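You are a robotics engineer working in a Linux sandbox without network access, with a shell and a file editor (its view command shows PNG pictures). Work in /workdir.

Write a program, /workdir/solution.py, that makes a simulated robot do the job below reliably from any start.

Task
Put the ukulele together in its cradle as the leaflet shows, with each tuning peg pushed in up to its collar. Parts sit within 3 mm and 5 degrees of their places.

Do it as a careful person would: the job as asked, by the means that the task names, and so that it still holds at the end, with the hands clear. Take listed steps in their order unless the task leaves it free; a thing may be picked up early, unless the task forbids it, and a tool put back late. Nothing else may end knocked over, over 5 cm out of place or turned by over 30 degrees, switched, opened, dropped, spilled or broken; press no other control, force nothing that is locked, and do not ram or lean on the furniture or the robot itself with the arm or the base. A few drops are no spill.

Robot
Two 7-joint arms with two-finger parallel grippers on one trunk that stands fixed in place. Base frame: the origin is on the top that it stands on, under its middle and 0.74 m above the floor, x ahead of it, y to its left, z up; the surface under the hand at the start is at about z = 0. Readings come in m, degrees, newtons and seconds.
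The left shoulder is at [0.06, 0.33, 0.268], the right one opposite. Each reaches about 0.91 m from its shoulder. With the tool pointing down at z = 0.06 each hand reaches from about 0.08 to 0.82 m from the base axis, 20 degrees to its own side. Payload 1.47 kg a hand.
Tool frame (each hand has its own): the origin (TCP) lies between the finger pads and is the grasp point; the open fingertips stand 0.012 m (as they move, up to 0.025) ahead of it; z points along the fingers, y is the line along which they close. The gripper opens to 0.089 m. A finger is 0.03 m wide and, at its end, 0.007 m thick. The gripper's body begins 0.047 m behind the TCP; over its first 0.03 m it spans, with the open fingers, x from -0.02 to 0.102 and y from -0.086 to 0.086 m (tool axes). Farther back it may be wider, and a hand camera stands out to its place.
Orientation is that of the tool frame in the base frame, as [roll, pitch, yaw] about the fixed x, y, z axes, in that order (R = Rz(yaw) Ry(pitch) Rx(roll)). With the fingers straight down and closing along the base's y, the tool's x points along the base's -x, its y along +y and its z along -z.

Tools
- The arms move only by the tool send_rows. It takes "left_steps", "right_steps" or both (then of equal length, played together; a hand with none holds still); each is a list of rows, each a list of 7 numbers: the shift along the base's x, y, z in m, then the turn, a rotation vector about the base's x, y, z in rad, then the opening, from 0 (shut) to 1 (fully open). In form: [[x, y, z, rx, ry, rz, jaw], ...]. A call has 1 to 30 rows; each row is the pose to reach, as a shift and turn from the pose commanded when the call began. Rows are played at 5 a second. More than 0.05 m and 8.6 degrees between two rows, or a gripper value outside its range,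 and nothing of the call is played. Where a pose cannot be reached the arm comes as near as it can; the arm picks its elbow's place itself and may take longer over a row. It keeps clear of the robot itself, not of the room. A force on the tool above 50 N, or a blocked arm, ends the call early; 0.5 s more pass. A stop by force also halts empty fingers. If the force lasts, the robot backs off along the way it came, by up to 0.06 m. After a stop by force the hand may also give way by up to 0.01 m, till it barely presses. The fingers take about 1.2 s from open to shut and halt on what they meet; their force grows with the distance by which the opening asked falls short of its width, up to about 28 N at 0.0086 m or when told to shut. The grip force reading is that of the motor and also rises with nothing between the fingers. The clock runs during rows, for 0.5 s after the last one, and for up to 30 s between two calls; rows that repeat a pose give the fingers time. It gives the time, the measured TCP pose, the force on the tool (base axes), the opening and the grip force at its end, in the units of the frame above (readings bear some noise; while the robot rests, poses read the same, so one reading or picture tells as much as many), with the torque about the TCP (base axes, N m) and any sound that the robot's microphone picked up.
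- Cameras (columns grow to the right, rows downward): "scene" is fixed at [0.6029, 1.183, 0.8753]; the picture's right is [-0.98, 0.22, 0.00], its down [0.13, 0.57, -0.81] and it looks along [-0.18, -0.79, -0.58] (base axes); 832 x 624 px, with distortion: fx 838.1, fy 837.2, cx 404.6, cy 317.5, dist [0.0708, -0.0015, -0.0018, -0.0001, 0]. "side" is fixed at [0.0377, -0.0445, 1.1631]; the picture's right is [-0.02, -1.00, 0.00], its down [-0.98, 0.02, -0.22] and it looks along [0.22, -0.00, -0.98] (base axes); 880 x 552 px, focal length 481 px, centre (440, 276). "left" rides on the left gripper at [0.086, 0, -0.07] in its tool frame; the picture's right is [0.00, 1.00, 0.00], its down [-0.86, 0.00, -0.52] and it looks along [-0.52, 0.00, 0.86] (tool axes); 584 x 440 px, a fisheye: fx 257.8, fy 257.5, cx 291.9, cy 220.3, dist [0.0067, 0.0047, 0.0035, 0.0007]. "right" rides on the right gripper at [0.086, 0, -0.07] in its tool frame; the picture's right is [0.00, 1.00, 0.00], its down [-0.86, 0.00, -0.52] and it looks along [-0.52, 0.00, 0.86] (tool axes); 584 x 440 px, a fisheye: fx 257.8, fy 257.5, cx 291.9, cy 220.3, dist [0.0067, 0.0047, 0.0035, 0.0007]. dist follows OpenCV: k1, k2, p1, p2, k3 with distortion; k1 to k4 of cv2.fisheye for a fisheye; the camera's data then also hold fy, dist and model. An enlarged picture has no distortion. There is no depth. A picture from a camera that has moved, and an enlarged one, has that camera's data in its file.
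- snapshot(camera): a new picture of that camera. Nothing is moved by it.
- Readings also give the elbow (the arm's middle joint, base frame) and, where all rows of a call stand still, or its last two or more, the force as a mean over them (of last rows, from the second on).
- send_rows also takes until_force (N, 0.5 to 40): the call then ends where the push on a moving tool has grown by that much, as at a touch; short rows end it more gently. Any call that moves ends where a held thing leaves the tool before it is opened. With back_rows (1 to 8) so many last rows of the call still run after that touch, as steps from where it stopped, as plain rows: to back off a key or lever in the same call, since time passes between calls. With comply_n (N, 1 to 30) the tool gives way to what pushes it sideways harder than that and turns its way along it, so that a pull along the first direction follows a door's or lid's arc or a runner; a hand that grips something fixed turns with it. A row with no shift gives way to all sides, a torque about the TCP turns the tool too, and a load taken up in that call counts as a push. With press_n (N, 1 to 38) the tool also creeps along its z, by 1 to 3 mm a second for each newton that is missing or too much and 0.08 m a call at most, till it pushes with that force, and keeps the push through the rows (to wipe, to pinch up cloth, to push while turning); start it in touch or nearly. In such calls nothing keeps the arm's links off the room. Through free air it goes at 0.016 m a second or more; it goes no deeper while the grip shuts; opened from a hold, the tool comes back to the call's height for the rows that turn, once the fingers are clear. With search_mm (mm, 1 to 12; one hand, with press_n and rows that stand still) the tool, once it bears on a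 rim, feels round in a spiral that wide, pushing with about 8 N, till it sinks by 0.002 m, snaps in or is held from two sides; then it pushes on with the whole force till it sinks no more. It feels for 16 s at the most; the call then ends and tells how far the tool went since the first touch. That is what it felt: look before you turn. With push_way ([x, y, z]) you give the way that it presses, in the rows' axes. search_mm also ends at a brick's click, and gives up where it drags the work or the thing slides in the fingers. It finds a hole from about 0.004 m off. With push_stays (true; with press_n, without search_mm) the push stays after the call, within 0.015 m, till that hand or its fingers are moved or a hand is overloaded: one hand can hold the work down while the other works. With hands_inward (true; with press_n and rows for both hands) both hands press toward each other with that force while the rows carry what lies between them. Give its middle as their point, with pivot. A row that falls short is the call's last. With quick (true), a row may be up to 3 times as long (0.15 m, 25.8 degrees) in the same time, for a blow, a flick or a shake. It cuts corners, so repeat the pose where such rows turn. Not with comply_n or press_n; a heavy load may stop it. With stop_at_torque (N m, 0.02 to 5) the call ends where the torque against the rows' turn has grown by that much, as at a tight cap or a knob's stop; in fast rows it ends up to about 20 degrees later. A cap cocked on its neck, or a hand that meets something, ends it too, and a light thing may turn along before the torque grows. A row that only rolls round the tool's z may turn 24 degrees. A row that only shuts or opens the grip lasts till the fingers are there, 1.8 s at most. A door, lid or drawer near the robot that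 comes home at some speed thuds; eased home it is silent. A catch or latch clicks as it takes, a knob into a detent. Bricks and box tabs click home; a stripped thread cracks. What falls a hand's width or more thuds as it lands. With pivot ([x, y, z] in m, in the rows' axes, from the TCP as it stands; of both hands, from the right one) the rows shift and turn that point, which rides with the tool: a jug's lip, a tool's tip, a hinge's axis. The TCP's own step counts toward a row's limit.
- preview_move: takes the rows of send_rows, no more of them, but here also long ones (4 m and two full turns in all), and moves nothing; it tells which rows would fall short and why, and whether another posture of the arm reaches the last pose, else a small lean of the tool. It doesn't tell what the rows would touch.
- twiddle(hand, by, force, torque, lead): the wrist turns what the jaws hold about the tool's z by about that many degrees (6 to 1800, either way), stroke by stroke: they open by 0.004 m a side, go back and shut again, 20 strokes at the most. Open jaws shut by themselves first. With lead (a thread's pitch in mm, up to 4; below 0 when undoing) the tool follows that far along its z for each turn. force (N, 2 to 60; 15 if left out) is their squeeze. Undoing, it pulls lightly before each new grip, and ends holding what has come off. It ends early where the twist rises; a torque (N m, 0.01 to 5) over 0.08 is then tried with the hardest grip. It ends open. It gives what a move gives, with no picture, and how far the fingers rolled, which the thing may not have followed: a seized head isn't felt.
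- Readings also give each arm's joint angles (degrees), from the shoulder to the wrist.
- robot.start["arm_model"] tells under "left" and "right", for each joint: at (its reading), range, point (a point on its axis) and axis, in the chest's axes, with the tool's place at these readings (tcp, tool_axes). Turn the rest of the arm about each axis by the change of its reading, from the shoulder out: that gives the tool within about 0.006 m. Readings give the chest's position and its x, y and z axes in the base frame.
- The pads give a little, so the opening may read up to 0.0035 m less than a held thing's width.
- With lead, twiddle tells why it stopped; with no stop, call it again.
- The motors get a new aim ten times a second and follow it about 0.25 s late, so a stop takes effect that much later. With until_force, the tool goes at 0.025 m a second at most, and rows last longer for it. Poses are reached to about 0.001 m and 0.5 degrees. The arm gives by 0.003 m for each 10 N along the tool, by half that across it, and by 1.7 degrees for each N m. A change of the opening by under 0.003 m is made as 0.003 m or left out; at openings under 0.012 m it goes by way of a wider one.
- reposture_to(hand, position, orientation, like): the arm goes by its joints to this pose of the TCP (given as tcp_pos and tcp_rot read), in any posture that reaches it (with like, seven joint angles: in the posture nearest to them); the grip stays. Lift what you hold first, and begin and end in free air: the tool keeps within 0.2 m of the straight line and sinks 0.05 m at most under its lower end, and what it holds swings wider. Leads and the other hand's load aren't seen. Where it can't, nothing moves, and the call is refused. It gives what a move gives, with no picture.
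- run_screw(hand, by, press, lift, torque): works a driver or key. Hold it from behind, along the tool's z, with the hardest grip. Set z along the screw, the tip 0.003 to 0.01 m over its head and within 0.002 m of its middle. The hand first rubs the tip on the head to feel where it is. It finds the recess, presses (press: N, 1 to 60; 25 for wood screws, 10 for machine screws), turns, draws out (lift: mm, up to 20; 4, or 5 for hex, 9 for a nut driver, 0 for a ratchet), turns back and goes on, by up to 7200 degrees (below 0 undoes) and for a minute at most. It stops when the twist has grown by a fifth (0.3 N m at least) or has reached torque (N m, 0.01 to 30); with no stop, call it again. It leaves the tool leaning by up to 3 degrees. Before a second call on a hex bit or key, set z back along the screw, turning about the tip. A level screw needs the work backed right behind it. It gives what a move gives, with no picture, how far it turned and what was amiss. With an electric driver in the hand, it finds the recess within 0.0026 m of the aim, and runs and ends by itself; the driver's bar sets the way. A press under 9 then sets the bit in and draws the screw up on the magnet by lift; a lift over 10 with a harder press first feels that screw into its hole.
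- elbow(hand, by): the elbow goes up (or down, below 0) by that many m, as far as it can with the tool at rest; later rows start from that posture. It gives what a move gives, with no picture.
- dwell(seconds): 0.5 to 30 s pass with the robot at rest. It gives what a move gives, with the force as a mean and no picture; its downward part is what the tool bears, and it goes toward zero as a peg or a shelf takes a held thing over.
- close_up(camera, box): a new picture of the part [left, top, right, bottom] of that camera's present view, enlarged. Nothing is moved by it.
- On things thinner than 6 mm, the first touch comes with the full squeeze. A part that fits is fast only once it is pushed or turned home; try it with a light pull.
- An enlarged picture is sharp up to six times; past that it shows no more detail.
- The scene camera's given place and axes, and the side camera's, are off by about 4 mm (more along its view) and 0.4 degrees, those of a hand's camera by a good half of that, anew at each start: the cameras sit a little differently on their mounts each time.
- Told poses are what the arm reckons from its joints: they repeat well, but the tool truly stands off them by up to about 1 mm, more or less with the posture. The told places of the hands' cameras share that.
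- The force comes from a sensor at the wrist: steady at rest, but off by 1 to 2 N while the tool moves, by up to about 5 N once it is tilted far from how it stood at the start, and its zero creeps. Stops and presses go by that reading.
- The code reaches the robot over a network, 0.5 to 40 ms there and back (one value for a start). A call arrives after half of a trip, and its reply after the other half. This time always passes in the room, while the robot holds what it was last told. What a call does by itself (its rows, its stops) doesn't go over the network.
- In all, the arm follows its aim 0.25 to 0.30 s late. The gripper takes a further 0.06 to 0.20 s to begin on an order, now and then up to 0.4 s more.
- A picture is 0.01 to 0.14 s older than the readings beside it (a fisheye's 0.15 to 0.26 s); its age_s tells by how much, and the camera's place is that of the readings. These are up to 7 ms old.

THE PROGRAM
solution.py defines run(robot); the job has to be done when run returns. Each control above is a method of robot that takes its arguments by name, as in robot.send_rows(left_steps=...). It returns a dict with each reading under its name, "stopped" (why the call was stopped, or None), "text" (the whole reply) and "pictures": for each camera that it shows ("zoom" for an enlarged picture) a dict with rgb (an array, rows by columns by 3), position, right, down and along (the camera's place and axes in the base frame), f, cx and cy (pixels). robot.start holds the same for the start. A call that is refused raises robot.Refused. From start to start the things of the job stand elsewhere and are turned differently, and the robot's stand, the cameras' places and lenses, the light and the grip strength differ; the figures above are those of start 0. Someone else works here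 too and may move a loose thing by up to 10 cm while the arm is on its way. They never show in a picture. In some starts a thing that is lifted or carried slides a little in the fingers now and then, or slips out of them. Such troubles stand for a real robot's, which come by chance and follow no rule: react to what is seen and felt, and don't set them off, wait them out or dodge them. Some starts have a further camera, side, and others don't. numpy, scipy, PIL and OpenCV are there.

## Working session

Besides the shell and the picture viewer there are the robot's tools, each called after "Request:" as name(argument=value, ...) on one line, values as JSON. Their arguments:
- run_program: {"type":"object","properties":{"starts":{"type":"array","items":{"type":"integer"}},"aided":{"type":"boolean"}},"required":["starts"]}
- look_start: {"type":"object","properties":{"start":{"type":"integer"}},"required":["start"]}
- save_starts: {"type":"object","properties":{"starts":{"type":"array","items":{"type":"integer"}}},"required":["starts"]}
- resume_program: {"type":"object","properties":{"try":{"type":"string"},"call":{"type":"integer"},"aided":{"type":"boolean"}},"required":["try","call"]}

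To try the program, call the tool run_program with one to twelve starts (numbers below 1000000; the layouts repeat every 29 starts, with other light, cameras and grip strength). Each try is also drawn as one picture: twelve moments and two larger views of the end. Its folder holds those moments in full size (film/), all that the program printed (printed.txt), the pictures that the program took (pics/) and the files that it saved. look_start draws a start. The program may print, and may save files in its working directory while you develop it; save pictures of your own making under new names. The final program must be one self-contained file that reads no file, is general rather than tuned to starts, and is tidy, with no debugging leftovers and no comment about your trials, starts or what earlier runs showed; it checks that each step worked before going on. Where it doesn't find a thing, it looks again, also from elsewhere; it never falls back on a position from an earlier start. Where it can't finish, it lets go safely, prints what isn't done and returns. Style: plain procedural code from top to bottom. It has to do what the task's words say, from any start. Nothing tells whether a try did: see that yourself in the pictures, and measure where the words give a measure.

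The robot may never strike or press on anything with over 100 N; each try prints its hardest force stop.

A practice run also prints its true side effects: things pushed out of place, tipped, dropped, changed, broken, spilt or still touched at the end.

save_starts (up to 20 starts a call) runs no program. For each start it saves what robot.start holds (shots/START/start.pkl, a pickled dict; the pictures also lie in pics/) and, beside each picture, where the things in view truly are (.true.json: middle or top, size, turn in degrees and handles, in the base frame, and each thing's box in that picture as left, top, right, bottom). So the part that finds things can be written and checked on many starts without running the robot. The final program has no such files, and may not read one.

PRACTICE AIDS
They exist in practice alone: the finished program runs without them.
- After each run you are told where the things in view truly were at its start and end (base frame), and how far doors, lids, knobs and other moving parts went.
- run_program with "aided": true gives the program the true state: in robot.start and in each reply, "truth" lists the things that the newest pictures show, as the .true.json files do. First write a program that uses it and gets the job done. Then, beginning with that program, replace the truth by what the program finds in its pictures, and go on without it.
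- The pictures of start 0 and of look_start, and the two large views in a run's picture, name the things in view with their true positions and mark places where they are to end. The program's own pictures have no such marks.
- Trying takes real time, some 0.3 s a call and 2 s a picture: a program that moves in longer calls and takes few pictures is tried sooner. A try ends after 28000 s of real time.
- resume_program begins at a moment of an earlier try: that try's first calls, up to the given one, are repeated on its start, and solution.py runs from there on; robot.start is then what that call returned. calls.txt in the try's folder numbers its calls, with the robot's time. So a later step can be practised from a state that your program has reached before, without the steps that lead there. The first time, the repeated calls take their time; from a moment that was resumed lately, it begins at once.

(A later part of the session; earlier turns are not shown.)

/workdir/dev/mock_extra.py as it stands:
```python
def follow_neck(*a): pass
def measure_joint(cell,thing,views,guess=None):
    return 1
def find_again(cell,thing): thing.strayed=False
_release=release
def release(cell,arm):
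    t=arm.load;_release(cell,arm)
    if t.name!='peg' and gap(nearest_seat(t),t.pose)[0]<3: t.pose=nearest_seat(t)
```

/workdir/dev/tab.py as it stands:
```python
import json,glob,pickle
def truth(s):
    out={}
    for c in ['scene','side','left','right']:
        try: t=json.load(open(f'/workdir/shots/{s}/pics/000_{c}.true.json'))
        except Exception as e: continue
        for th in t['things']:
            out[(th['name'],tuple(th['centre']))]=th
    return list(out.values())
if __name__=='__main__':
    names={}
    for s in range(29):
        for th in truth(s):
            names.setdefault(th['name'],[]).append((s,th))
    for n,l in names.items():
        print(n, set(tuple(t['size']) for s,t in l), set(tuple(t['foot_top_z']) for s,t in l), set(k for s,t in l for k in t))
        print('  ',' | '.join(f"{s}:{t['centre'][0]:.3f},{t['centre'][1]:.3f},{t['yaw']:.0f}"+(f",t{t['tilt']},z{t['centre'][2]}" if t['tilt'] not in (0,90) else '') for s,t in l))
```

```bash
cd /workdir; cat src/j_pick.py src/k_fit.py
```

```text
# ---------------------------------------------------------------- picking up

# Edge scores: above the one a fit is trusted at once, below the other it is worthless.
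SURE, FAINT = 0.55, 0.32


def refit(guesses, views, screens):
    """The guesses as the views show them; the search is widened if the last of them fits poorly."""
    fits = [fit(guesses, views, screens, 2.5)]
    for width in 1, 3:
        rough = [rough_fit(each, views, screens, 20) for each in guesses[:-1]]
        rough.append(rough_fit(altered(guesses[-1], doubt=width * guesses[-1].doubt), views, screens, 20))
        fits.append(fit(rough, views, screens, 2.5))
        best = max(fits, key=lambda fitted: sum(each.score for each in fitted))
        if best[-1].score > SURE:
            break
    return best


def guess_in_hand(arm):
    """The load may have slid between the fingers, or turned about the line of their pinch."""
    pinch = arm.tool @ shift_mm(z=fingertip(arm.opening) - 4)
    return guess_of(arm.load.kind.model, arm.load.pose, spread((3, 0.7, 2), (1.5, 6, 1)), pinch)


def lying_flat(kind, pose):
    """The nearest pose in which a thing lies flat on the table."""
    upmost = pose[:3, np.argmax(np.abs(pose[2, :3]))]
    spin = unit(np.cross(upmost * np.sign(upmost[2]), UP)) * np.arccos(min(1, abs(upmost[2])))
    level = nudged(pose @ shift(*kind.middle), np.r_[0, 0, 0, spin]) @ shift(*-kind.middle)
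    return shift(z=-lowest(kind, level)) @ level


def lowest(kind, pose):
    return apply(pose, kind.hull)[:, 2].min()


def resting_pose(kind, pose, views, screens):
    """A loose thing's pose as a scored guess; unless the pictures speak against it, it lies flat on the table."""
    middle = pose @ shift(*kind.middle)
    levers = np.array([np.delete(np.ptp(kind.hull, axis=0), axis).max() / 2 for axis in range(3)])
    doubt = spread(3, np.maximum(2.5, 3 * MM / levers / DEG))
    best, = refit([guess_of(kind.model, pose, doubt, middle)], views, screens)
    if kind.topple and best.score < SURE:
        toppled = middle @ turn("x", kind.topple) @ shift(*-kind.middle)
        toppled, = refit([guess_of(kind.model, toppled, doubt, middle)], views, screens)
        best = toppled if toppled.score > best.score + 0.1 else best
    sunk = max(0, -lowest(kind, best.pose))
    options = [(50 * sunk - best.score, altered(best, pose=shift(z=sunk) @ best.pose))]
    for lie in kind.lies if lowest(kind, best.pose) < 0.005 and kind is not KINDS["peg"] else ():
        flat = lying_flat(kind, middle @ shift(z=-lie[2, 3]) @ lie @ shift(*-kind.middle))
        flat, = refit([guess_of(kind.model, flat, spread((3, 3, 0.3), (0.05, 0.05, 4)))], views, screens)
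        options.append((-0.08 - flat.score, flat))
    dbg("resting", np.array([each.score for _, each in options]))
    return cheapest(options)[1]


def locate(cell, thing, views):
    """Measure a loose thing, which has to be about where it was seen."""
    seen = resting_pose(thing.kind, thing.pose, views, screens_for(cell, thing))
    dbg("locate", thing.name, seen.score, pstr(seen.pose), "moved", gap(thing.pose, seen.pose))
    dbg_show("locate", views, thing.kind.model, seen.pose, screens_for(cell, thing))
    if seen.score < max(FAINT, SURE - 0.12 * misses_at(cell, thing.name, centre_of(thing))):
        miss(cell, thing, f"the {thing.name} is not where it was seen")
    thing.pose = seen.pose


def hover_over(tool):
    return shift(z=0.025) @ tool @ shift(z=-0.03)


def step_aside(cell, arm, pose, posture):
    """Take the tool to where it looks down on a pose from the side that has more room."""
    options = [(1, raised(arm, pose))]
    for x, y in (0, 0.07), (0, -0.07), (-0.07, 0), (0.05, 0), (0, 0):
        aside = raised(arm, pose @ shift(x, y, -0.03))
        cost, joints = best_posture(cell, arm, aside, posture)
        if cost < np.inf and bend_between(posture, joints) < 70:
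            options.append((-min(room_aloft(cell, arm, joints)[0], 0.02), aside))
    travel(cell, arm, cheapest(options)[1], posture)


def inspect(cell, thing, plan):
    """Measure a lying thing from two places on the way to its grip."""
    arm, near = plan.arm, hover_over(plan.tool)
    park(cell, other_arm(cell, arm))
    set_jaw(cell, arm, plan.jaw)
    step_aside(cell, arm, near, plan.joints)
    views = [picture(cell, arm, apply(thing.pose, thing.kind.hull))]
    move(cell, arm, raised(arm, near))
    move(cell, arm, near)
    locate(cell, thing, views + [picture(cell, arm, apply(thing.pose, thing.kind.hull))])


def backed_off(tool, distance):
    """The tool drawn back; unless it lies level, as nearly upward as its fingers can pass what is between them."""
    way = unit(UP - tool[:3, 1] * tool[2, 1]) if tool[2, 2] < -0.4 else -tool[:3, 2]
    return shift(*distance * way) @ tool


def way_out(neck_pose, thing):
    """The shortest level shift that brings a thing out from under the neck."""
    skin, roof = apply(thing.pose, thinned(thing.kind.model.skin, 5 * MM)), apply(neck_pose, KINDS["neck"].model.skin)
    roof = thinned(roof[roof[:, 2] > skin[:, 2].max() + 0.01, :2], 4 * MM)
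    shifts = [distance * MM * turn("z", heading)[:3, 0] for distance in range(0, 90, 10) for heading in range(0, 360, 45)]
    return next((each for each in shifts if cdist((skin + each)[:, :2], roof).min(initial=1) > 6 * MM), shifts[0])


def close_on(cell, thing, plan):
    """Bring the open fingers round the thing and shut them; the opening has to show that they hold it."""
    arm, width, above = plan.arm, plan.grip.width, backed_off(plan.tool, 0.022)
    set_jaw(cell, arm, plan.jaw)
    move(cell, arm, above)
    glide(cell, arm, plan.tool, 2.5, until_force=6)
    if gap(arm.tool, plan.tool)[0] > 2:
        cell.balked.append((arm, plan.tool, (12, 10)))
        glide(cell, arm, above)
        raise RuntimeError(f"the fingers met something beside the {thing.name}")
    set_jaw(cell, arm, 0)
    send(cell, arm, np.zeros((3, 6)))
    dbg("grasped", arm.opening, width, arm.force)
    if not max(1, width - 4.5) < arm.opening < width + 2:
        set_jaw(cell, arm, plan.jaw)
        move(cell, arm, above)
        raise RuntimeError(f"the fingers missed the {thing.name}")
    slide = step_between(inv(plan.grip.tool), inv(arm.tool) @ thing.pose @ plan.twin)
    arm.load, arm.hold = thing, shift(slide[0], 0, slide[2]) @ inv(plan.grip.tool)
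    arm.least_opening = max(arm.opening - 6, arm.opening / 2)
    arm.goal, arm.put_back = plan.goal, Record(pose=thing.pose @ plan.twin, tool=plan.tool, joints=plan.joints)


def grasp(cell, thing, plan):
    """Take the thing from the table or the other hand and lift it a little; a picture has to show it held as planned."""
    arm, giver, neck = plan.arm, other_arm(cell, plan.arm), cell.parts[-1].host
    close_on(cell, thing, plan)
    if giver.load:
        arm.put_back = plan.goal
        release(cell, giver)
        move(cell, giver, giver.tool @ shift(z=-0.08))
        park(cell, giver)
    if neck.fitted and way_out(neck.pose, thing).any():
        move(cell, arm, shift(*way_out(neck.pose, thing) + 0.003 * UP) @ arm.tool, 3)
    move(cell, arm, shift(z=0.03) @ arm.tool, 6)
    views = [picture(cell, arm, apply(thing.pose, thing.kind.hull))]
    held, = refit([guess_in_hand(arm)], views, ())
    dbg("held", held.score, step_between(arm.hold, inv(arm.tool) @ held.pose) / spread(1, 1))
    dbg_show("held", views, held.model, held.pose, [])
    if held.score > FAINT:
        arm.hold = inv(arm.tool) @ held.pose
    if plan.goal.seated and (held.score < FAINT or gap(thing.pose, held.pose)[1] > 10):
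        cell.balked.append((arm, plan.tool, (12, 10)))
        raise RuntimeError(f"the {thing.name} does not sit in the fingers as it should")


def release(cell, arm):
    """Open the fingers a little and draw them up."""
    arm.load = None
    set_jaw(cell, arm, max(arm.opening + 7, 13))
    move(cell, arm, backed_off(arm.tool, 0.02) @ shift(z=-0.02), 8)


def set_down(cell, arm, place):
    """Stand the load at a place on the table, and let go; if it has tipped in the fingers, the table rights it."""
    tool = place.pose @ inv(arm.hold)
    tool = tool if max(gap(tool, place.tool)) < 6 else place.tool
    hanging = max(0, lowest(arm.load.kind, place.pose) - lowest(arm.load.kind, tool @ arm.hold))
    travel(cell, arm, shift(z=0.02 + hanging) @ tool, place.joints)
    glide(cell, arm, shift(z=-0.003) @ tool, 1, until_force=3 + 3 * (hanging > 0.002))
    release(cell, arm)


def choose_grip(cell, thing, seating, aside):
    """A grip that takes the thing to its seat, or to a free place if it is to go aside or is far better gripped there.

    A toppled thing goes to the other hand instead, if need be by way of a free place.
    """
    make_way_for(cell, thing)
    plan, best = None if aside else plan_grip(cell, thing, seating.onward), cheapest(seating.best)[0]
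    cost = plan.cost if plan else np.inf
    if cost > best + 4:
        places = free_places(cell, thing, seating.best)
        detours = [(max(3.5, best - 1), to_places(cell, thing, places))]
        if thing.kind.topple and max((thing.pose @ twin)[2, 2] for twin in thing.kind.twins) < 0.5:
            flat = [(0, lying_flat(thing.kind, pose @ turn("x", thing.kind.topple))) for _, pose in places]
            detours += [(6, to_other_hand(cell, thing)), (16, to_places(cell, thing, flat))]
        for handicap, onward in detours:
            detour = plan_grip(cell, thing, onward) if handicap < cost else None
            if detour and detour.cost + handicap < cost:
                plan, cost = detour, detour.cost + handicap
        plan = plan or plan_grip(cell, thing, detours[-1][1], (-24, -12, 12, 24))
    dbg("plan", thing.name, *([plan.arm.name, plan.goal.seated or plan.grip.across, plan.cost, plan.grip.cost, plan.grip.width, plan.jaw, pstr(plan.grip.tool), plan.joints.round()] if plan else []))
    return plan


def hand_over(cell, giver, seating):
    """Pass a toppled thing to the other hand, in a grip that can stand it upright."""
    thing = giver.load
    travel(cell, giver, giver.goal.pose @ inv(giver.hold), giver.goal.joints)
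    plan = choose_grip(cell, thing, seating, aside=True)
    if not plan:
        balk(cell, giver, giver.tool, f"cannot pass the {thing.name} on")
    travel(cell, plan.arm, backed_off(plan.tool, 0.1), plan.joints)
    grasp(cell, thing, plan)
    return plan


def pick_up(cell, thing, seating, aside=False):
    """Look closely at the thing, and take it as soon as the best grip is the one that the hand hovers over."""
    looked = None
    for look in range(5):
        plan = choose_grip(cell, thing, seating, aside)
        if look and not plan:
            break
        if not plan:
            locate(cell, thing, circle_over(cell, cell.arms, apply(thing.pose, thing.kind.hull)))
        elif looked and plan.arm is looked.arm and max(np.divide(gap(plan.tool, looked.tool), (40, 20))) < 1:
            grasp(cell, thing, plan)
            return hand_over(cell, plan.arm, seating) if plan.grip.across in TOPPLED else plan
        else:
            inspect(cell, thing, plan)
        looked = plan
    miss(cell, thing, f"there is no grip on the {thing.name}")


# ---------------------------------------------------------------- fitting a part

SEATED = 1.5
HEADSTOCK_WIDTH = 56.1
STAND_OFF = 0.007
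LOOSE_HOST = spread((2.5, 2.5, 0.7), (0.2, 0.2, 0.5))
KNOWN_HOST = spread(0.2, 0.07)


def nearest_seat(thing, pose=None):
    """Of the like poses in which a part may be seated, the one that is turned least from a pose, by default its own."""
    return min((seat for _, seat in seats_of(thing)), key=lambda seat: gap(seat, thing.pose if pose is None else pose)[1])


def still_out(thing):
    """How far, in mm, the part has yet to go in at the joint that lags most."""
    return np.max((apply(nearest_seat(thing), thing.joints) - apply(thing.pose, thing.joints)) @ way_in(thing)) / MM


def off_line(thing):
    """How far, in mm, the middle of a part is from the line along which it goes in."""
    return norm(np.cross(apply(nearest_seat(thing), thing.kind.middle) - centre_of(thing), way_in(thing))) / MM


def started(thing):
    """Whether the part is in line with its seat and some way in."""
    return off_line(thing) < 4 and gap(nearest_seat(thing), thing.pose)[1] < 10 and -3 < still_out(thing) < thing.depth - 2.5


def at_hole(thing):
    """Whether the part is a peg that stands where, unless it is held, only its hole can bear it."""
    return thing.name == "peg" and off_line(thing) < 8 and abs(still_out(thing)) < thing.depth + 12


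def is_home(thing):
    """Whether the part is seated; only the string guide is free to slide along its seat."""
    return started(thing) and still_out(thing) < SEATED and (thing.name != "string guide" or off_line(thing) < 1.8)


def tool_at(arm, out):
    """The pose of the tool that holds its load in line with the seat, so many mm out of it."""
    return shift(*-way_in(arm.load) * out * MM) @ nearest_seat(arm.load, arm.goal.pose) @ inv(arm.hold)


def note_pose(cell, thing, pose):
    """Give a thing a new pose; the parts fitted to it go along."""
    for part in cell.things:
        if part.host is thing and part.fitted:
            note_pose(cell, part, pose @ inv(thing.pose) @ part.pose)
    thing.pose = pose


def follow_neck(cell, peg, views):
    """Measure the neck at a peg's hole. It swings in the cradle, and one edge of its slots is much like the next."""
    neck, screens = peg.host, screens_for(cell, peg.host, peg)
    poses = [neck.pose] + [neck.host.home @ turn("z", swing) @ neck.seat for swing in np.linspace(*both(1.5), 7)]
    guesses = [guess_of(neck.kind.model, pose, LOOSE_HOST, pose @ peg.seat) for pose in poses]
    best = max((fit([guess], views, screens, 2.5)[0] for guess in guesses), key=lambda each: each.score)
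    dbg("neck", best.score, step_between(final_pose(peg), best.pose @ peg.seat) / spread(1, 1))
    if best.score < FAINT:
        raise RuntimeError("the headstock cannot be made out")
    note_pose(cell, neck, best.pose)


def measure_joint(cell, thing, views, guess=None):
    """Measure a part and what it goes into in the same views; gives the part's edge score.

    A host that was seen well before the part hid it keeps its place, unless another one fits clearly better.
    """
    if thing.name == "peg":
        follow_neck(cell, thing, views)
    host, joint = thing.host, shift(*apply(nearest_seat(thing), thing.joints).mean(axis=0))
    guess, screens, options = guess or guess_of(thing.kind.model, thing.pose, spread(2.5, 3)), screens_for(cell, thing, host), []
    for handicap, doubt in [(0, KNOWN_HOST)] * thing.host_known + [(0.08, LOOSE_HOST)]:
        seen_host, seen_part = refit([guess_of(host.kind.model, host.pose, doubt, joint), guess], views, screens)
        options.append((handicap - max(seen_host.score, SURE - 0.1), seen_host, seen_part))
        if seen_host.score > 0.7:
            break
    _, seen_host, seen_part = cheapest(options)
    dbg("sight", len(views), (*[each[1].score for each in options], seen_part.score), "host", step_between(joint, seen_host.pose @ inv(host.pose) @ joint) / spread(1, 1), "part", step_between(thing.pose, seen_part.pose) / spread(1, 1))
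    dbg_show("host", views, seen_host.model, seen_host.pose, screens)
    dbg_show("part", views, seen_part.model, seen_part.pose, screens)
    if seen_host.score > FAINT:
        note_pose(cell, host, seen_host.pose)
    if seen_host.score > SURE and thing.name != "peg":
        thing.host_known = True
    if seen_part.score > FAINT:
        thing.pose = seen_part.pose
    return seen_part.score


def sight_seat(cell, arms, thing):
    """Measure a part at its seat, from the working hand and the watching one."""
    arm, seat = arms[0], nearest_seat(thing)
    around = (thing.joints[:, None] + np.array(corners(both(30), both(30), [0])) * MM).reshape(-1, 3)
    close = np.vstack([apply(thing.pose, around), apply(seat, around)])
    whole = np.vstack([close, apply(thing.pose, thing.kind.hull)])
    views = [picture(cell, each, points) for each in arms for points in ([close, whole] if thing.name == "neck" else [whole])]
    if measure_joint(cell, thing, views, arm.load and guess_in_hand(arm)) < FAINT:
        raise RuntimeError(f"the {thing.name} cannot be made out at its seat")
    arm.hold = inv(arm.tool) @ thing.pose


def examine(cell, parts):
    """Look at some parts that ought to be at their seats from all round, and note which of them are home."""
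    views = circle_over(cell, cell.arms, np.vstack([apply(part.pose, part.kind.hull) + 0.015 * np.array(corner)
                                                    for part in parts for corner in corners(both(1), both(1), [0])]))
    for part in parts:
        part.host_known = False
        part.strayed = measure_joint(cell, part, views) < FAINT + 0.1
        part.fitted = not part.strayed and is_home(part)
        dbg("examined", part.name, part.fitted, still_out(part), step_between(np.eye(4), inv(nearest_seat(part)) @ part.pose) / spread(1, 1))


def bring_to_seat(cell, arm):
    """Carry the load to its seat, which is measured from the side first, since the load may hide it."""
    thing = arm.load
    step_aside(cell, arm, tool_at(arm, thing.depth + 8), arm.goal.joints)
    sight_seat(cell, [arm], thing)
    move(cell, arm, raised(arm, tool_at(arm, thing.depth + 8)))


def with_watcher(cell, arm, thing, posture):
    """The working hand, and the other one if it could be brought to watch the seat."""
    points = thing.kind.model.point
    near = apply(nearest_seat(thing), thinned(points[cdist(points, thing.joints).min(axis=1) < 0.03], 0.005))
    watcher = other_arm(cell, arm)
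    make_way_for(cell, thing)
    park(cell, watcher)
    return [arm, watcher] if watch(cell, watcher, near - way_in(thing) * (thing.depth + 4) * MM, posture) else [arm]


def feel_about(cell, arm, radius):
    """Slide the load round in a spiral under a light push, so that it finds its way down."""
    turns = np.linspace(0, 6 * np.pi, 27)
    spiral = np.c_[np.cos(turns), np.sin(turns)] * np.linspace(0.3, radius, 27)[:, None] * MM
    send(cell, arm, np.pad(spiral, ((0, 3), (0, 4))), press_n=3, push_way=[0, 0, -1])


def lower_in(cell, arms, thing):
    """Lower the held part into its seat; where it catches, feel about, and failing that lift it and aim anew."""
    arm = arms[0]
    for trial in range(5):
        for out in 12, 4:
            move(cell, arm, tool_at(arm, thing.depth + out), 5)
            sight_seat(cell, arms, thing)
        glide(cell, arm, tool_at(arm, thing.depth + 2), 1)
        for out, enough in (thing.depth - 4.5, thing.depth - 2.3), (-3, SEATED):
            glide(cell, arm, tool_at(arm, out), 0.7, until_force=3 + trial)
            dbg("fed", still_out(thing), "of", thing.depth, step_between(nearest_seat(thing), thing.pose) / spread(1, 1))
            if still_out(thing) > enough:
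                feel_about(cell, arm, 1.2 + 0.3 * trial)
                dbg("felt", still_out(thing), arm.force)
            sight_seat(cell, arms, thing)
            dbg("seen", still_out(thing), step_between(nearest_seat(thing), thing.pose) / spread(1, 1))
            if still_out(thing) > enough:
                break
        else:
            return
        glide(cell, arm, shift_mm(z=thing.depth + 6 - still_out(thing)) @ arm.aim, 2)
    raise RuntimeError(f"the {thing.name} does not go in")


def centre_over(cell, arms, thing):
    """Hold a loosely fitting part in the mouth of its hole, clear of the wall all round, so that it sinks in by itself."""
    arm = arms[0]
    for out in thing.depth + 12, thing.depth + 4:
        move(cell, arm, tool_at(arm, out), 5)
        sight_seat(cell, arms, thing)
    glide(cell, arm, tool_at(arm, thing.drop), 0.7, until_force=3)
    sight_seat(cell, arms, thing)
    for nudge in range(30):
        if off_line(thing) < 0.1 + 0.006 * nudge:
            break
        step = 0.4 * step_between(arm.tool, tool_at(arm, thing.drop)) + cell.chance.normal(0, spread(0.08, 0.04))
        send(cell, arm, [step, step])
    dbg("centred", nudge, step_between(nearest_seat(thing), thing.pose) / spread(1, 1))
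    if off_line(thing) > 1 or still_out(thing) > thing.depth - 0.5:
        raise RuntimeError(f"the {thing.name} does not go in")


# ---------------------------------------------------------------- the pegs

@functools.lru_cache(maxsize=None)
def stances():
    """Poses of the tool, as (handicap, pose), whose shut fingers stand against the y-z plane from the side of +x."""
    options = []
    for heading, along, outward in itertools.product((0, 90, 180, 270), range(-60, 61, 15), (0, 16)):
        axes = turn("y", outward) @ turn("x", along) @ turn("z", heading) @ POINTING_DOWN @ shift_mm(z=8 - fingertip(0))
        fingers = apply(axes, gripper_model(0).skin) / MM
        options.append((abs(along) / 40 + outward / 14, shift_mm(-fingers[np.abs(fingers[:, 2]) < 5, 0].min()) @ axes))
    return by_cost(options)


def stance(cell, arm, faces, beside, obstacles):
    """The best way to stand shut fingers against one of some faces, each given by a frame whose x points out of it.

    beside lists postures of the other arm. Gives (cost, joints above the place, face, tool pose).
    """
    best = np.inf, None, None, None
    for face, (handicap, against) in itertools.product(faces, stances()):
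        pose, near = face @ against, face @ shift(STAND_OFF) @ against
        cost = handicap + 2 * (face is not faces[0]) + 0.7 * (gap(arm.tool, pose)[1] > 5) + 4 * balks_at(cell, arm, pose)
        strain, joints = best_posture(cell, arm, pose, beside=beside) if cost < best[0] else (np.inf, None)
        if cost + strain < best[0]:
            cost += crowding(cell, obstacles, shift(z=-0.004) @ near, 0, 0)
            above, lifted = best_posture(cell, arm, shift(z=0.07) @ near, joints, beside)
            if cost + max(strain, above) < best[0] and bend_between(joints, lifted) < 45:
                best = cost + max(strain, above), lifted, face, pose
    return best


def stand_back(cell, arms):
    """Take the hands off the faces that they stand against, so that they do not drag the neck along as they leave."""
    steps = [np.outer(np.minimum(np.arange(1, 8) / 5, 1), np.r_[arm.way_back, 0, 0, 0]) for arm in arms]
    for arm in arms:
        arm.way_back = np.zeros(3)
    if np.any(steps):
        send(cell, arms[0], *steps)


def stand_against(cell, arm, peg, faces, beside):
    """Stand shut fingers lightly against one of some faces; gives the pose that the tool aimed at."""
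    cost, joints, face, pose = stance(cell, arm, faces, beside, obstacles_near(cell, peg, nearest_seat(peg)))
    if cost == np.inf:
        raise RuntimeError(f"the {arm.name} hand has no room at the headstock")
    dbg("stance", arm.name, cost, pstr(inv(face) @ pose), joints.round())
    near = shift(*face[:3, 0] * STAND_OFF) @ pose
    set_jaw(cell, arm, 0)
    if np.any(np.greater(gap(arm.tool, near), (6, 4))):
        travel(cell, arm, shift(z=0.02) @ near, joints)
        move(cell, arm, near, 5)
    arm.way_back = face[:3, 0] * STAND_OFF
    glide(cell, arm, pose, 1, until_force=4)
    return pose


def far_faces(cell, peg):
    """Where a peg may be backed, the neck being in line with the body: on the peg opposite, else on the headstock."""
    face = final_pose(peg) @ shift_mm(HEADSTOCK_WIDTH)
    face[2, 3] = (peg.host.pose @ peg.seat)[2, 3]
    if any(other.fitted and other.seat[0, 3] == peg.seat[0, 3] for other in named(cell, "peg")):
        return [face @ shift(-peg.kind.hull[:, 0].min())]
    return [face @ shift_mm(y=y) for y in (0, -18, 18)]


def beyond(values, band):
    """By how much the values lie outside a band round zero."""
    return values - np.clip(values, -band, band)


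def squeeze(cell, arms, peg, distance, most, post=None):
    """Push a peg in by a distance (mm), or till it is home, while the other hand bears the push instead of the cradle.

    The arms give way like springs, so both are steered by their readings and unwound together afterwards.
    If the backing hand has a post, the hands first carry the headstock till it stands there.
    """
    push, starts, rests = np.r_[way_in(peg), 0, 0, 0], [arm.aim for arm in arms], [arm.force for arm in arms]
    aims, yielded, out, slack, station, sliding = starts, np.zeros((2, 6)), still_out(peg), 0, 0, peg.hardest_push
    for _ in range(70):
        gone = np.array([step_between(start, arm.tool) for start, arm in zip(starts, arms)])
        felt = np.pad(np.subtract([arm.force for arm in arms], rests), ((0, 0), (0, 3)))
        closed, force, backing = (gone[0] - gone[1]) @ push / MM, -felt[0] @ push, felt[1] @ push
        slack = min(closed, 6) if min(force - 2, backing - 1) < 0 else slack
        sliding = max(sliding, force) if closed - slack < out - 1.5 else sliding
        peg.hardest_push = max(peg.hardest_push, force)
        dbg("squeeze", closed - slack, force, backing, gone[1, :3] / MM, felt[:, 1:3].ravel())
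        if closed - slack > distance or force > min(most, sliding + 6):
            break
        give = 0.4 * np.clip(beyond(force - backing, 0.7), *both(3.5)) * (abs(station) < 8)
        station -= give
        yielded = np.clip(yielded + 0.2 * MM * beyond(felt - np.outer(felt @ push, push), 1.2), *both(1.5 * MM))
        wanted = np.outer([closed + station, station], push * MM) + yielded
        steps = np.outer([1.4 - give, -0.4], push * MM) + 0.6 * (wanted - gone)
        aims = list(map(nudged, aims, steps))
        if send(cell, arms[0], *[np.outer([0.5, 1], step) for step in steps]):
            aims, post = [arm.tool for arm in arms], None
            break
    shares = np.minimum(np.arange(1, 13) / 10, 1)
    if post is not None:
        step = np.clip(step_between(arms[1].tool, post), *both(spread((6, 6, 0), 0)))
        aims = [nudged(aim, step) for aim in aims]
        send(cell, arms[0], np.outer(shares, step), np.outer(shares, step))
        dbg("carried", step[:2] / MM, arms[0].force, arms[1].force)
    send(cell, arms[0], *[np.outer(shares, step_between(aim, arm.tool)) for aim, arm in zip(aims, arms)])
    dbg("unwound", arms[0].force, arms[1].force)


def start_peg(cell, arms, peg):
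    """Push the held peg part of the way in; the fingers' grip is too weak for the rest."""
    arm, backer = arms
    move(cell, arm, tool_at(arm, peg.depth + 8), 8)
    stand_against(cell, backer, peg, far_faces(cell, peg), [arm.joints, arm.goal.joints])
    sight_seat(cell, arms, peg)
    first_hold = arm.hold
    for _ in range(4):
        if not started(peg):
            move(cell, arm, tool_at(arm, peg.depth + 3), 3)
            sight_seat(cell, arms, peg)
            glide(cell, arm, tool_at(arm, peg.depth), 1)
        squeeze(cell, arms, peg, 7, 25)
        sight_seat(cell, arms, peg)
        dbg("seen", still_out(peg), step_between(nearest_seat(peg), peg.pose) / spread(1, 1))
        if still_out(peg) < 15 or gap(first_hold, arm.hold)[0] > 3:
            break
    if not started(peg):
        raise RuntimeError("the peg does not go in")


def press_home(cell, arms, peg):
    """Push a started peg home by the end of its button, between the shut fingers of both hands.

    Before they let go, the hands bring the neck back in line with the cradle.
    """
    (arm, backer), neck = arms, peg.host
    end = neck.pose @ peg.seat @ shift(peg.kind.hull[:, 0].min() - still_out(peg) * MM) @ turn("z", 180)
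    crept = neck.pose[:3, 0] * (step_between(final_pose(neck), neck.pose)[:3] @ neck.pose[:3, 0])
    stand_back(cell, arms)
    stand_against(cell, arm, peg, [end], backer.joints)
    post = stand_against(cell, backer, peg, far_faces(cell, peg), arm.joints)
    squeeze(cell, arms, peg, still_out(peg) + 5, 40, shift(*-beyond(crept, MM)) @ post)
    note_pose(cell, neck, final_pose(neck))
    peg.pose = nearest_seat(peg)
    stand_back(cell, arms)
    for each in arms:
        move(cell, each, shift(z=0.04) @ each.tool)
```

```bash
cd /workdir; cat src/m_run.py; cat dev/build.sh; cat dev/ed.py; ls dev runs | head -150
```

```text
# ---------------------------------------------------------------- the job

# The steps of the leaflet: the part, what it goes into, its pose there, how deep it goes in,
# how far above its seat it is let go, and the points of it that are joined (mm).
STEPS = [
    ("brace", "body", shift_mm(-19.7, 0, 0) @ turn("z", 90), 13, 0, corners(both(60), [0], [-8])),
    ("neck", "body", shift_mm(120.15, 0, 3.35), 36, 0, [(-8, 0, -39)]),
    ("soundboard", "body", shift_mm(0, 0, 3.3), 6.7, 0, corners((-80, 80), both(55), [0])),
    ("rosette", "soundboard", shift_mm(45.16, 0, 4), 8, 6, corners(both(16), both(16), [-8])),
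    ("bridge", "soundboard", shift_mm(-51.65, 0, 9) @ turn("z", 90), 8.4, 0, corners(both(28), [0], [-9])),
    ("saddle", "bridge", shift_mm(0, 0, 10), 6, 0, corners(both(18), [0], [-8])),
    ("string guide", "neck", shift_mm(175.7, 0, 10) @ turn("z", 90), 6, 0, corners(both(16), [0], [-8])),
    ("fretboard", "neck", shift_mm(71, 0, 5.4), 5.8, 0, corners((-50.7, 57.6), [0], [-5.4])),
] + [("peg", "neck", shift_mm(x, 28.05 * side, -14.5) @ turn("z", -90 * side), 26.5, 0, [(24, 0, 0)])
     for side in both(1) for x in (216.4, 261.2)]


def new_cell(robot):
    """Everything that the program knows about the robot and the table."""
    arms = []
    for name in HANDS:
        model = robot.start["arm_model"][name]
        sign = np.sign(model["axis"][0][2])
        resting = np.array([-35 if name == "left" else 0, -22, 0, 90, 0, 112, 0.0])
        arms.append(Record(name=name, signs=np.array([sign, 1] * 3 + [sign]), limits=model["range"] + JOINT_MARGINS,
                           shoulder=np.add(model["point"][0], robot.start["chest position"]), resting=resting,
                           parked=resting, aim=np.eye(4), mount=np.eye(4), jaw=FULL_OPENING, load=None, table=None,
                           way_back=np.zeros(3)))
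    things = [Record(name=name, kind=KINDS[name], pose=None, strayed=True, host=None, home=None)
              for name in ("leaflet", "body", "rack", "holder")]
    for name, host, seat, depth, drop, joints in STEPS:
        host = next(thing for thing in things if thing.name == host)
        things.append(Record(name=name, kind=KINDS[name], pose=None, strayed=True, host=host, seat=seat, depth=depth,
                             drop=drop, joints=np.array(joints) * MM, fitted=False, workers=arms, hardest_push=0))
    cell = Record(robot=robot, arms=arms, things=things, parts=[thing for thing in things if thing.host],
                  stand=stand_model(arms), views=[], balked=[], misses=[], chance=np.random.default_rng(0), last_flown=None,
                  near=np.array([-0.1, -0.55]), far=np.array([0.7, 0.7]))
    take_readings(cell, robot.start)
    return cell


def stand_clear(cell):
    """Put back what is held (but leave a peg that sticks in its hole), and raise both arms."""
    stand_back(cell, cell.arms)
    for arm in sorted(cell.arms, key=lambda arm: (bool(arm.load), arm is not cell.last_flown)):
        if arm.load and at_hole(arm.load):
            if started(arm.load) or glide(cell, arm, shift(*-way_in(arm.load) * 0.02) @ arm.aim, 1, until_force=4):
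                release(cell, arm)
        if arm.load:
            set_down(cell, arm, arm.put_back)
        park(cell, arm)


def in_the_way(cell, part, neck):
    """Whether the neck, once fitted, would make a loose part hard to get at."""
    seated = apply(final_pose(neck), thinned(neck.kind.model.skin, 0.01))
    if part.strayed or cdist(seated[:, :2], apply(part.pose, part.kind.patch)[:, :2]).min() > 0.08:
        return False
    if way_out(final_pose(neck), part).any():
        return True
    lying, neck.pose = neck.pose, final_pose(neck)
    plan = plan_grip(cell, part)
    neck.pose = lying
    sooner = plan_grip(cell, part)
    dbg("in the way?", part.name, plan and plan.cost, sooner and sooner.cost)
    return bool(sooner) and (not plan or plan.cost > sooner.cost + 2.5)


def put_aside(cell, part):
    plan = pick_up(cell, part, seating_of(cell, part), aside=True)
    set_down(cell, plan.arm, plan.goal)


def take_handiest(cell, part):
    """Of several like parts that lie loose, let this one be that which is easiest to get at."""
    like, options = [other for other in named(cell, part.name) if not (other.fitted or at_hole(other))], []
    if len(like) > 1:
        for other in like:
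            make_way_for(cell, other)
            plan = plan_grip(cell, other)
            options.append(((plan.cost if plan else 20) + 5 * misses_at(cell, other.name, centre_of(other)), other))
        _, handiest = cheapest(options)
        part.pose, handiest.pose = handiest.pose, part.pose


def fetch(cell, part):
    """Pick a part up in a grip that seats it, if need be by way of a free place on the table."""
    take_handiest(cell, part)
    seating = seating_of(cell, part)
    for _ in range(4):
        plan = pick_up(cell, part, seating)
        if plan.goal.seated:
            return plan
        set_down(cell, plan.arm, plan.goal)
    raise RuntimeError(f"no grip brings the {part.name} to its seat")


def install(cell, part):
    """Do one step of the leaflet, or what is left of it, and see that it worked."""
    if part.strayed:
        find_again(cell, part)
    if started(part) or at_hole(part):
        examine(cell, [part])
        stand_clear(cell)
    if not (part.fitted or part.strayed or at_hole(part)):
        plan = fetch(cell, part)
        part.workers, part.host_known = [plan.arm, other_arm(cell, plan.arm)], False
        bring_to_seat(cell, plan.arm)
        if part.name == "peg":
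            start_peg(cell, part.workers, part)
        else:
            part.workers = with_watcher(cell, plan.arm, part, plan.goal.joints)
            (centre_over if part.drop else lower_in)(cell, part.workers, part)
        release(cell, plan.arm)
        part.pose = shift_mm(z=-part.drop) @ part.pose
        sight_seat(cell, part.workers, part)
        part.fitted = is_home(part) and part.name != "peg"
    if at_hole(part) and not (part.fitted or part.strayed):
        press_home(cell, part.workers, part)
        examine(cell, [part])
    dbg("RESULT", part.name, still_out(part), step_between(np.eye(4), inv(nearest_seat(part)) @ part.pose) / spread(1, 1))
    if not part.fitted:
        raise RuntimeError(f"the {part.name} is not home")


def persevere(cell, action, *arguments):
    """Do something; after a trouble, put things in order and try again."""
    cell.balked.clear()
    for attempt in range(7):
        try:
            if attempt:
                stand_clear(cell)
            return action(cell, *arguments)
        except (RuntimeError, cell.robot.Refused) as trouble:
            dbg("TROUBLE", trouble, "@", "/".join(frame.name for frame in __import__("traceback").extract_tb(trouble.__traceback__)[1:]))
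            last_trouble = trouble
    raise RuntimeError(last_trouble)


def install_missing(cell, parts):
    for part in [part for part in parts if not part.fitted]:
        for later in cell.parts[2:] if part.name == "neck" else ():
            if in_the_way(cell, later, part):
                persevere(cell, put_aside, later)
        persevere(cell, install, part)


def assemble(cell):
    """The leaflet's steps in two stages; after each, the loose-sitting parts are looked over till all are home."""
    persevere(cell, survey)
    on_body, on_neck, pegs = cell.parts[3:6], cell.parts[6:8], cell.parts[8:]
    for last, groups in (6, [on_body]), (12, [pegs, on_neck, on_body]):
        for _ in range(5):
            if not all(part.fitted for part in cell.parts[:last]):
                install_missing(cell, cell.parts[:last])
                for group in groups:
                    persevere(cell, examine, group)
    if not all(part.fitted for part in cell.parts):
        raise RuntimeError("not all parts stay in place")


def run(robot):
    cell = new_cell(robot)
    try:
        assemble(cell)
        print("The ukulele is assembled.")
    except RuntimeError as trouble:
        print(f"Stopped, because {trouble}. Not fitted:", ", ".join(part.name for part in cell.parts if not part.fitted))
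    try:
        stand_clear(cell)
    except (RuntimeError, robot.Refused) as trouble:
        print(f"The arms could not be parked, because {trouble}.")
        for arm in cell.arms:
            with contextlib.suppress(RuntimeError, robot.Refused):
                if arm.load:
                    glide(cell, arm, shift(z=-arm.tool[2, 3]) @ arm.tool, until_force=3)
                    release(cell, arm)
                move(cell, arm, raised(arm, arm.tool))
#!/bin/bash
# build.sh [final]: concatenates src/ into solution.py; the dev build keeps dbg lines and adds the logger
cd /workdir
if [ "$1" = final ]; then cat src/*.py | grep -vE '^\s*dbg(_show)?\(' > solution.py; else cat src/*.py dev/logger.py > solution.py; fi
python3 -m py_compile solution.py && rm -rf __pycache__ && wc -l solution.py
import re,glob
def sub(a,b):
    P=[p for p in glob.glob('/workdir/src/*.py') if a in open(p).read()];assert len(P)==1,(a,P)
    s=open(P[0]).read();assert s.count(a)==1,(a,s.count(a));open(P[0],'w').write(s.replace(a,b))
def fn(name,new):
    """replace (or with new='' delete) a top-level function"""
    for p in glob.glob('/workdir/src/*.py'):
        s=open(p).read();m=re.search(r'^def %s\(.*?(^\n\n|\Z)'%name,s,re.S|re.M)
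        if m:
            open(p,'w').write(s[:m.start()]+(new.strip('\n')+'\n'+m.group(1) if new else '')+s[m.end():]);return
    raise KeyError(name)
dev:
ba.py
build.sh
c1.py
c2.py
cal0.pkl
cal7.pkl
cam.py
d.sh
d7.py
e1.py
e2.py
e3.py
e4.py
ed.py
ff.py
fit1.pkl
fit2.pkl
fr.py
fromshow.py
gcr.py
jolt.py
k1.py
k2.py
k3.py
k4.py
lg.py
live.py
logger.py
m1.py
m2.py
m3.py
m4.py
met.py
mfit.py
mini.py
mk.sh
mock.py
mock_extra.py
nk.py
old
oor.py
pegs.py
pg.sh
pics.py
plot.py
rel.py
replay.sh
ry.py
show.py
slips.py
st.py
sw.py
t7.py
t8.py
t9.py
tab.py
tj.py
tr.sh
tt.sh
two.sh
u1.py
u10.py
u11.py
u12.py
u13.py
u2.py
u3.py
u4.py
u5.py
u6.py
u7.py
u8.py
u9.py
xbuild.sh

runs:
003_start0
004_start0
005_start0
005_start29
005_start58
006_start10
006_start29
007_start29
007_start30
007_start35
007_start37
007_start38
007_start39
007_start41
007_start43
007_start45
007_start47
007_start49
007_start54
008_start43
009_start43
010_start31
010_start33
010_start43
011_start31
012_start31
013_start39
013_start43
013_start46
014_start29
015_start43
016_start39
016_start43
016_start46
017_start39
017_start43
017_start46
018_start46
019_start46
020_start46
021_start100
021_start101
021_start102
021_start87
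021_start89
021_start91
021_start96
021_start99
022_start100
022_start101
022_start102
022_start87
022_start89
022_start91
022_start96
022_start99
023_start116
023_start117
023_start118
023_start120
023_start124
023_start125
023_start128
023_start129
023_start131
023_start143
024_start146
024_start149
024_start150
024_start151
024_start154
024_start159
024_start161
```

```bash
cd /workdir/dev; cat st.py; echo ------; cat u12.py; echo -----; cat u8.py; echo ----; cat mk.sh; echo ----; cat u4.py; ls ../runs | tail -20
```

```text
from u4 import *
import mock,pickle
def saved(run,s,call=None):
    S=pickle.load(open('/workdir/runs/%03d_start%d/states.pkl'%(run,s),'rb'));k=max(c for c in S if call is None or c<=call);z=pickle.loads(S[k])
    cell,_=state(s%29,0)
    for t,d in zip(cell.things,z['things']): vars(t).update(d)
    vars(cell).update(z['cell']);cell.bare=np.round(cell.bare.astype(float),2)
    return cell,next((p for p in cell.parts if not p.fitted),None)
------
from st import *
import mock
cell,t=saved(26,196);obs=obstacles_near(cell,t,nearest_seat(t));L,R=cell.arms
face=far_faces(cell,t)[0]
for arm,j in (L,[62,33,7,99,12,55,60.]),(L,[62,39,1,89,28,69,48.]),(R,[32,-10,-8,158,13,60,16.]):
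  B=other_arm(cell,arm);out=[];j=np.array(j)
  for y,heading,along,outward in itertools.product((0,-18,18,-40),range(0,360,45),range(-75,76,15),(0,16,30,45)):
    axes=turn("y",outward)@turn("x",along)@turn("z",heading)@POINTING_DOWN@shift_mm(z=8-fingertip(0))
    f=apply(axes,gripper_model(0).skin)/MM;pose=face@shift_mm(y=y)@shift_mm(-f[np.abs(f[:,2])<5,0].min())@axes
    c,q=best_posture(cell,B,pose,beside=j)
    if c<np.inf:
        cr=crowding(cell,obs,shift(.007,0,-.004)@pose,0,0);a,l=best_posture(cell,B,shift(.007,0,.07)@pose,q,j)
        out.append((max(c,min(a,20))+min(cr,30),y,heading,along,outward,round(c,1),round(a,1),round(cr,1),q.round(),room(cell,B,q,j).ravel().round(3)))
  print(arm.name,j)
  for y in 0,-18,-40:
    for o in [o for o in by_cost(out) if o[1]==y][:3]: print('  ',*o[1:])
-----
from u4 import *
import mock,show
G=dict(vars(mock))
for f in sorted(glob.glob('/workdir/src/[e-z]*.py')): exec(compile(open(f).read(),f,'exec'),G)
K=KINDS['rosette'];print(K.middle)
ims=[]
for s in 172,167,171,170:
  for e in [e for e in show.entries(24,s) if e.name=='rosette' and e.tag in('closer','locate')][:5]:
    V=e.views();r=G['resting_pose'](K,e.pose,V,e.screens);print(s,e.call,e.tag,round(r.score,2),pstr(r.pose))
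    if e.tag=='closer' and not ims: ims=[show.draw(v,[(K.model,r.pose)]) for v in V]
show.sheet(ims,3,450)
----
#!/bin/bash
cd /workdir/dev; (python3 mock.py 0 "$@" & python3 mock.py 1 "$@"; wait) > /workdir/tmp/mock.txt 2>&1; grep -vE "^The uku|^Stopped" /workdir/tmp/mock.txt | sort -n | cut -c1-230 | tail -40
----
# u4.py layout:step: state just before that step (earlier parts fitted); prints the plan
from mock import *
import mock
def state(lay,step):
    mock.LAY=lay;m=Mock(lay);cell=new_cell(m);mock.survey(cell)
    for p in cell.parts[:step]: p.pose,p.fitted=final_pose(p),True
    for a in cell.arms: park(cell,a)
    return cell,cell.parts[step]
def show(tag,p): print('  ',tag,*([p.arm.name,round(p.cost,1),p.grip.across,pstr(p.grip.tool),p.joints.round()]+([p.goal.joints.round(),pstr(p.goal.pose)] if p.goal is not True else []) if p else []))
if __name__=='__main__':
  for a in sys.argv[1:]:
    lay,step=map(int,a.split(':'));cell,t=state(lay,step)
    S=seating_of(cell,t)
    print(a,t.name,pstr(t.pose),'body',cell.things[1].pose[:2,3],[(round(c,1),x.name[0]) for c,x,g in S.best])
    show('plain',plan_grip(cell,t))
    show('direct',plan_grip(cell,t,S.onward))
    P=free_places(cell,t,S.best);print('   places',np.round([min(c for c,_ in P[i:i+len(P)//4]) for i in range(0,len(P),len(P)//4)],1));show('detour',plan_grip(cell,t,to_places(cell,t,P)))
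    if t.name in('saddle','brace','string guide'): show('hand',plan_grip(cell,t,to_other_hand(cell,t)))
024_start149
024_start150
024_start151
024_start154
024_start159
024_start161
024_start165
024_start167
024_start170
024_start171
024_start172
025_start172
026_start175
026_start178
026_start179
026_start180
026_start190
026_start194
026_start196
026_start201
```

```bash
cd /workdir/dev; cat mock.py; echo -----; time python3 u12.py
```

```text
# kinematic stand-in for the robot, with perfect vision: checks planning on all layouts.  mock.py half [layouts] [-v]
from t7 import *
from tab import truth
for _f in sorted(glob.glob('/workdir/src/[e-z]*.py')): exec(compile(open(_f).read(),_f,'exec'))
import time,traceback,warnings;warnings.simplefilter('ignore')
VERB='-v' in sys.argv
OUT=[]
def dbg(*a):
    t=' '.join(str(np.round(x,2).tolist()) if isinstance(x,(np.ndarray,float)) else str(x) for x in a)
    if VERB: print(t[:200])
    if a[0]=='plan' and len(a)>2 and not sys._getframe(2).f_locals.get('looked',1): pass
    elif a[0]=='plan' and len(a)>2: OUT.append(f"{a[1][:3]}:{a[2][0]}{'' if a[3] in (True,'seat') else '*'+str(a[3])[:1]}{a[4]:.0f}")
    elif a[0]=='stance' and a[2]>5: OUT.append(f'/{a[1][0]}{a[2]:.0f}')
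    elif a[0] in ('TROUBLE','plan'): OUT.append("<"+t.replace("TROUBLE ","").replace("install/","").replace("fetch/","")+">")
def dbg_show(*a): pass
class Refused(Exception): pass
class Mock:
    Refused=Refused
    def __init__(s,n):
        s.start=pickle.load(open(f'/workdir/shots/{n}/start.pkl','rb'));s.r={k:v for k,v in s.start.items() if k.startswith(HANDS)};s.n=0;s.held={}
    def put(s,h,T,q):
        s.r[h+'_tcp_pos']=T[:3,3].tolist();s.r[h+'_tcp_rot']=Rotation.from_matrix(T[:3,:3]).as_euler('xyz',degrees=True);s.r[h+'_joint angles']=q
    def arm(s,h): return s.cell.arms[HANDS.index(h)]
    def dwell(s,**k): s.n+=1;return dict(s.r)
    def reposture_to(s,hand,position,orientation,like):
        s.n+=1;T=shift(*position);T[:3,:3]=Rotation.from_euler('xyz',orientation,degrees=True).as_matrix();s.put(hand,T,like);return dict(s.r)
    def send_rows(s,**k):
        s.n+=1;st=None
        for h in HANDS:
            if h+'_steps' not in k: continue
            a=s.arm(h);R=np.array(k[h+'_steps']);assert len(R)<=30
            d=np.diff(np.vstack([np.zeros(7),R]),axis=0);assert norm(d[:,:3]).max()<=.05 and norm(d[:,3:6]).max()<=8.6*DEG
            T=a.aim;ld=a.load
            if ld is not None and 'until_force' in k:
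                P=T@a.hold;S=min((p for _,p in seats_of(ld)),key=lambda p:gap(p,P)[1]);w=S[:3,0] if ld.name=='peg' else -UP;o=(P-S)[:3,3]@w
                if gap(S,P)[0]<15 and o>0: T=shift(*-w*o)@T
                T=shift(z=max(0,-apply(P,ld.kind.hull)[:,2].min()))@T
            J=postures(a,T,0.5)
            if not len(J) or bend_between(a.joints,J).min()>100: st='mock: falls short'
            else: s.put(h,T,J[norm(J-a.joints).argmin()])
            s.r[h+'_opening']=R[-1,6]*.089 if R[-1,6]>0 else s.held.get(h,0)*1e-3
            if R[-1,6]>0: s.held.pop(h,None)
        return dict(s.r,stopped=st)
def true_pose(t):
    n=NAMES[t['name']];k=KINDS[n];yaw=t['yaw']+(90 if n in('brace','bridge','saddle','string guide','peg') else 0);R=turn('z',yaw)
    if n in('saddle','string guide','brace') and t['tilt']>60: R=R@turn('x',90)
    if n=='saddle' and LAY==27: R=turn('z',-90)@turn('x',90)
    if n=='peg' and .0135<t['centre'][2]<.0195:
        b=[x for x in truth(LAY) if x['name']=='ukulele body'][0]['centre'];R=R@turn('x',40*np.sign(t['centre'][1]-b[1]+.54))
    if n=='leaflet': return shift(*t['centre'][:2])@R@shift(0,-.0965)
    return shift(*t['centre'])@R@shift(*-k.middle)
def survey(cell):
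    cell.robot.cell=cell;tr=truth(LAY);b=[t for t in tr if t['name']=='ukulele body'][0]['centre']
    sweep(cell)
    for t in tr:
        th=[x for x in cell.things if x.name==NAMES[t['name']] and x.pose is None]
        if th: th[0].pose=true_pose(t)
    for x in cell.things:
        if x.name=='rack': x.pose=shift(b[0]+.035,b[1]-.54,.0045)
        if x.name=='holder': x.pose=shift(b[0]-.0855,b[1]-.2305,.012)@turn('z',-90)
        if x.name=='body': x.pose=x.home=shift(b[0],b[1],.06)@turn('z',-90)
    cell.things=[x for x in cell.things if x.pose is not None]
    for x in cell.things: x.strayed=False
    cell.near=np.array([-.06,b[1]-.755]);cell.far=np.array([b[0]+.45,b[1]+.47])
    g=np.array(corners(np.arange(-6,int(cell.far[0]*100))/100,np.arange(int(cell.near[1]*100),int(cell.far[1]*100))/100,[0]))
    occ=np.vstack([apply(p,thinned(m.skin,.008)) for m,p in screens_for(cell)]+[corners([b[0]+.155],np.arange(b[1]-.42,b[1]+.12,.005),[0])])
    from scipy.spatial import cKDTree
    cell.bare=g[(cKDTree(occ[:,:2]).query(g[:,:2])[0]>.008)&(cdist(g[:,:2],[(0,0),(.06,.33),(.06,-.33)]).min(1)>.065)]
    for a in cell.arms[::-1]: circle_over(cell,[a],apply(named(cell,'body')[0].pose,KINDS['body'].hull))
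    circle_over(cell,cell.arms,apply(named(cell,'rack')[0].pose,KINDS['rack'].hull))
def picture(*a,**k): return None
def locate(*a,**k): pass
def clutter(*a): return 0
def refit(g,*a): return [altered(x,score=1) for x in g]
def squeeze(cell,arms,peg,distance,most,post=None): glide(cell,arms[0],shift(*way_in(peg)*min(distance,still_out(peg))*MM)@arms[0].aim)
def sight_seat(*a,**k): pass
_set_jaw=set_jaw
def set_jaw(cell,arm,opening):
    f=sys._getframe(1).f_locals
    if opening==0 and 'width' in f: cell.robot.held[arm.name]=f['width']
    _set_jaw(cell,arm,opening)
if os.path.exists('/workdir/dev/mock_extra.py'): exec(open('/workdir/dev/mock_extra.py').read())
if __name__=='__main__':
  lays=[int(a) for a in sys.argv[2:] if a.isdigit()] or range(29)
  for LAY in lays[int(sys.argv[1])::2]:
    OUT.clear();t0=time.time();m=Mock(LAY)
    try: run(m)
    except Exception: print(traceback.format_exc()[-600:])
    print(LAY,f'{time.time()-t0:.0f}s',m.n,' '.join(k for k,_ in itertools.groupby(OUT))[:400],flush=True)
-----
left [62. 33.  7. 99. 12. 55. 60.]
   0 45 60 30 1.9 1.5 0.0 [ -5.  23.  -8. 136.  56.  78.  96.] [0.019 0.031]
   0 45 60 16 2.1 1.6 0.0 [-14.  19.   2. 140.  59.  70.  84.] [0.018 0.037]
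   0 0 75 0 3.1 2.2 0.1 [-24.  29.   5. 138.  67.  78. 104.] [0.019 0.007]
   -18 45 60 30 1.1 1.0 0.0 [ -9.  24.  -7. 135.  53.  79.  96.] [0.032 0.031]
   -18 45 60 16 1.2 1.1 0.0 [-18.  19.   3. 139.  56.  71.  84.] [0.032 0.037]
   -18 45 60 0 2.0 1.6 0.0 [ -5.  15. -11. 146.  66.  69.  64.] [0.024 0.027]
   -40 45 60 30 1.0 0.8 0.0 [-14.  24.  -5. 134.  50.  80.  96.] [0.051 0.031]
   -40 45 60 16 1.0 1.0 0.0 [-23.  20.   4. 138.  53.  72.  84.] [0.05  0.037]
   -40 90 45 45 1.2 0.8 0.1 [-18.  22.   5. 134.  34.  78.  72.] [0.026 0.037]
left [62. 39.  1. 89. 28. 69. 48.]
   0 45 60 30 3.4 2.5 0.0 [ -5.  23.  -8. 136.  56.  78.  96.] [0.004 0.031]
   0 45 75 30 3.5 2.6 0.0 [-10.  33.  -8. 132.  64.  88.  88.] [0.019 0.002]
   0 45 60 16 3.5 2.4 0.0 [-14.  19.   2. 140.  59.  70.  84.] [0.004 0.037]
   -18 45 60 30 1.8 1.6 0.0 [ -9.  24.  -7. 135.  53.  79.  96.] [0.019 0.031]
   -18 45 60 16 2.0 1.6 0.0 [-18.  19.   3. 139.  56.  71.  84.] [0.019 0.037]
   -18 45 60 0 3.0 2.2 0.0 [ -5.  15. -11. 146.  66.  69.  64.] [0.012 0.027]
   -40 45 60 30 1.0 0.8 0.0 [-14.  24.  -5. 134.  50.  80.  96.] [0.038 0.031]
   -40 45 60 16 1.0 1.0 0.0 [-23.  20.   4. 138.  53.  72.  84.] [0.038 0.037]
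   -40 225 60 45 1.7 1.8 0.1 [-26.  25.   5. 138.  42.  81. -72.] [0.021 0.02 ]
right [ 32. -10.  -8. 158.  13.  60.  16.]
   0 315 -60 30 2.7 2.0 0.2 [ 27.  39.  20. 111.  93.  44. 112.] [0.01  0.009]
   0 315 -60 16 3.0 2.4 0.2 [-12.  72.  68. 121.  21.  -5. 140.] [0.011 0.012]
   0 315 -60 0 3.8 3.3 0.2 [-10.  73.  68. 126.  16. -19. 132.] [0.003 0.004]
   -18 315 -75 30 4.1 4.3 0.2 [ -6.  68.  60. 108.  90.  22.  88.] [0.01  0.002]
real	0m15.385s
user	0m14.607s
sys	0m0.537s
```

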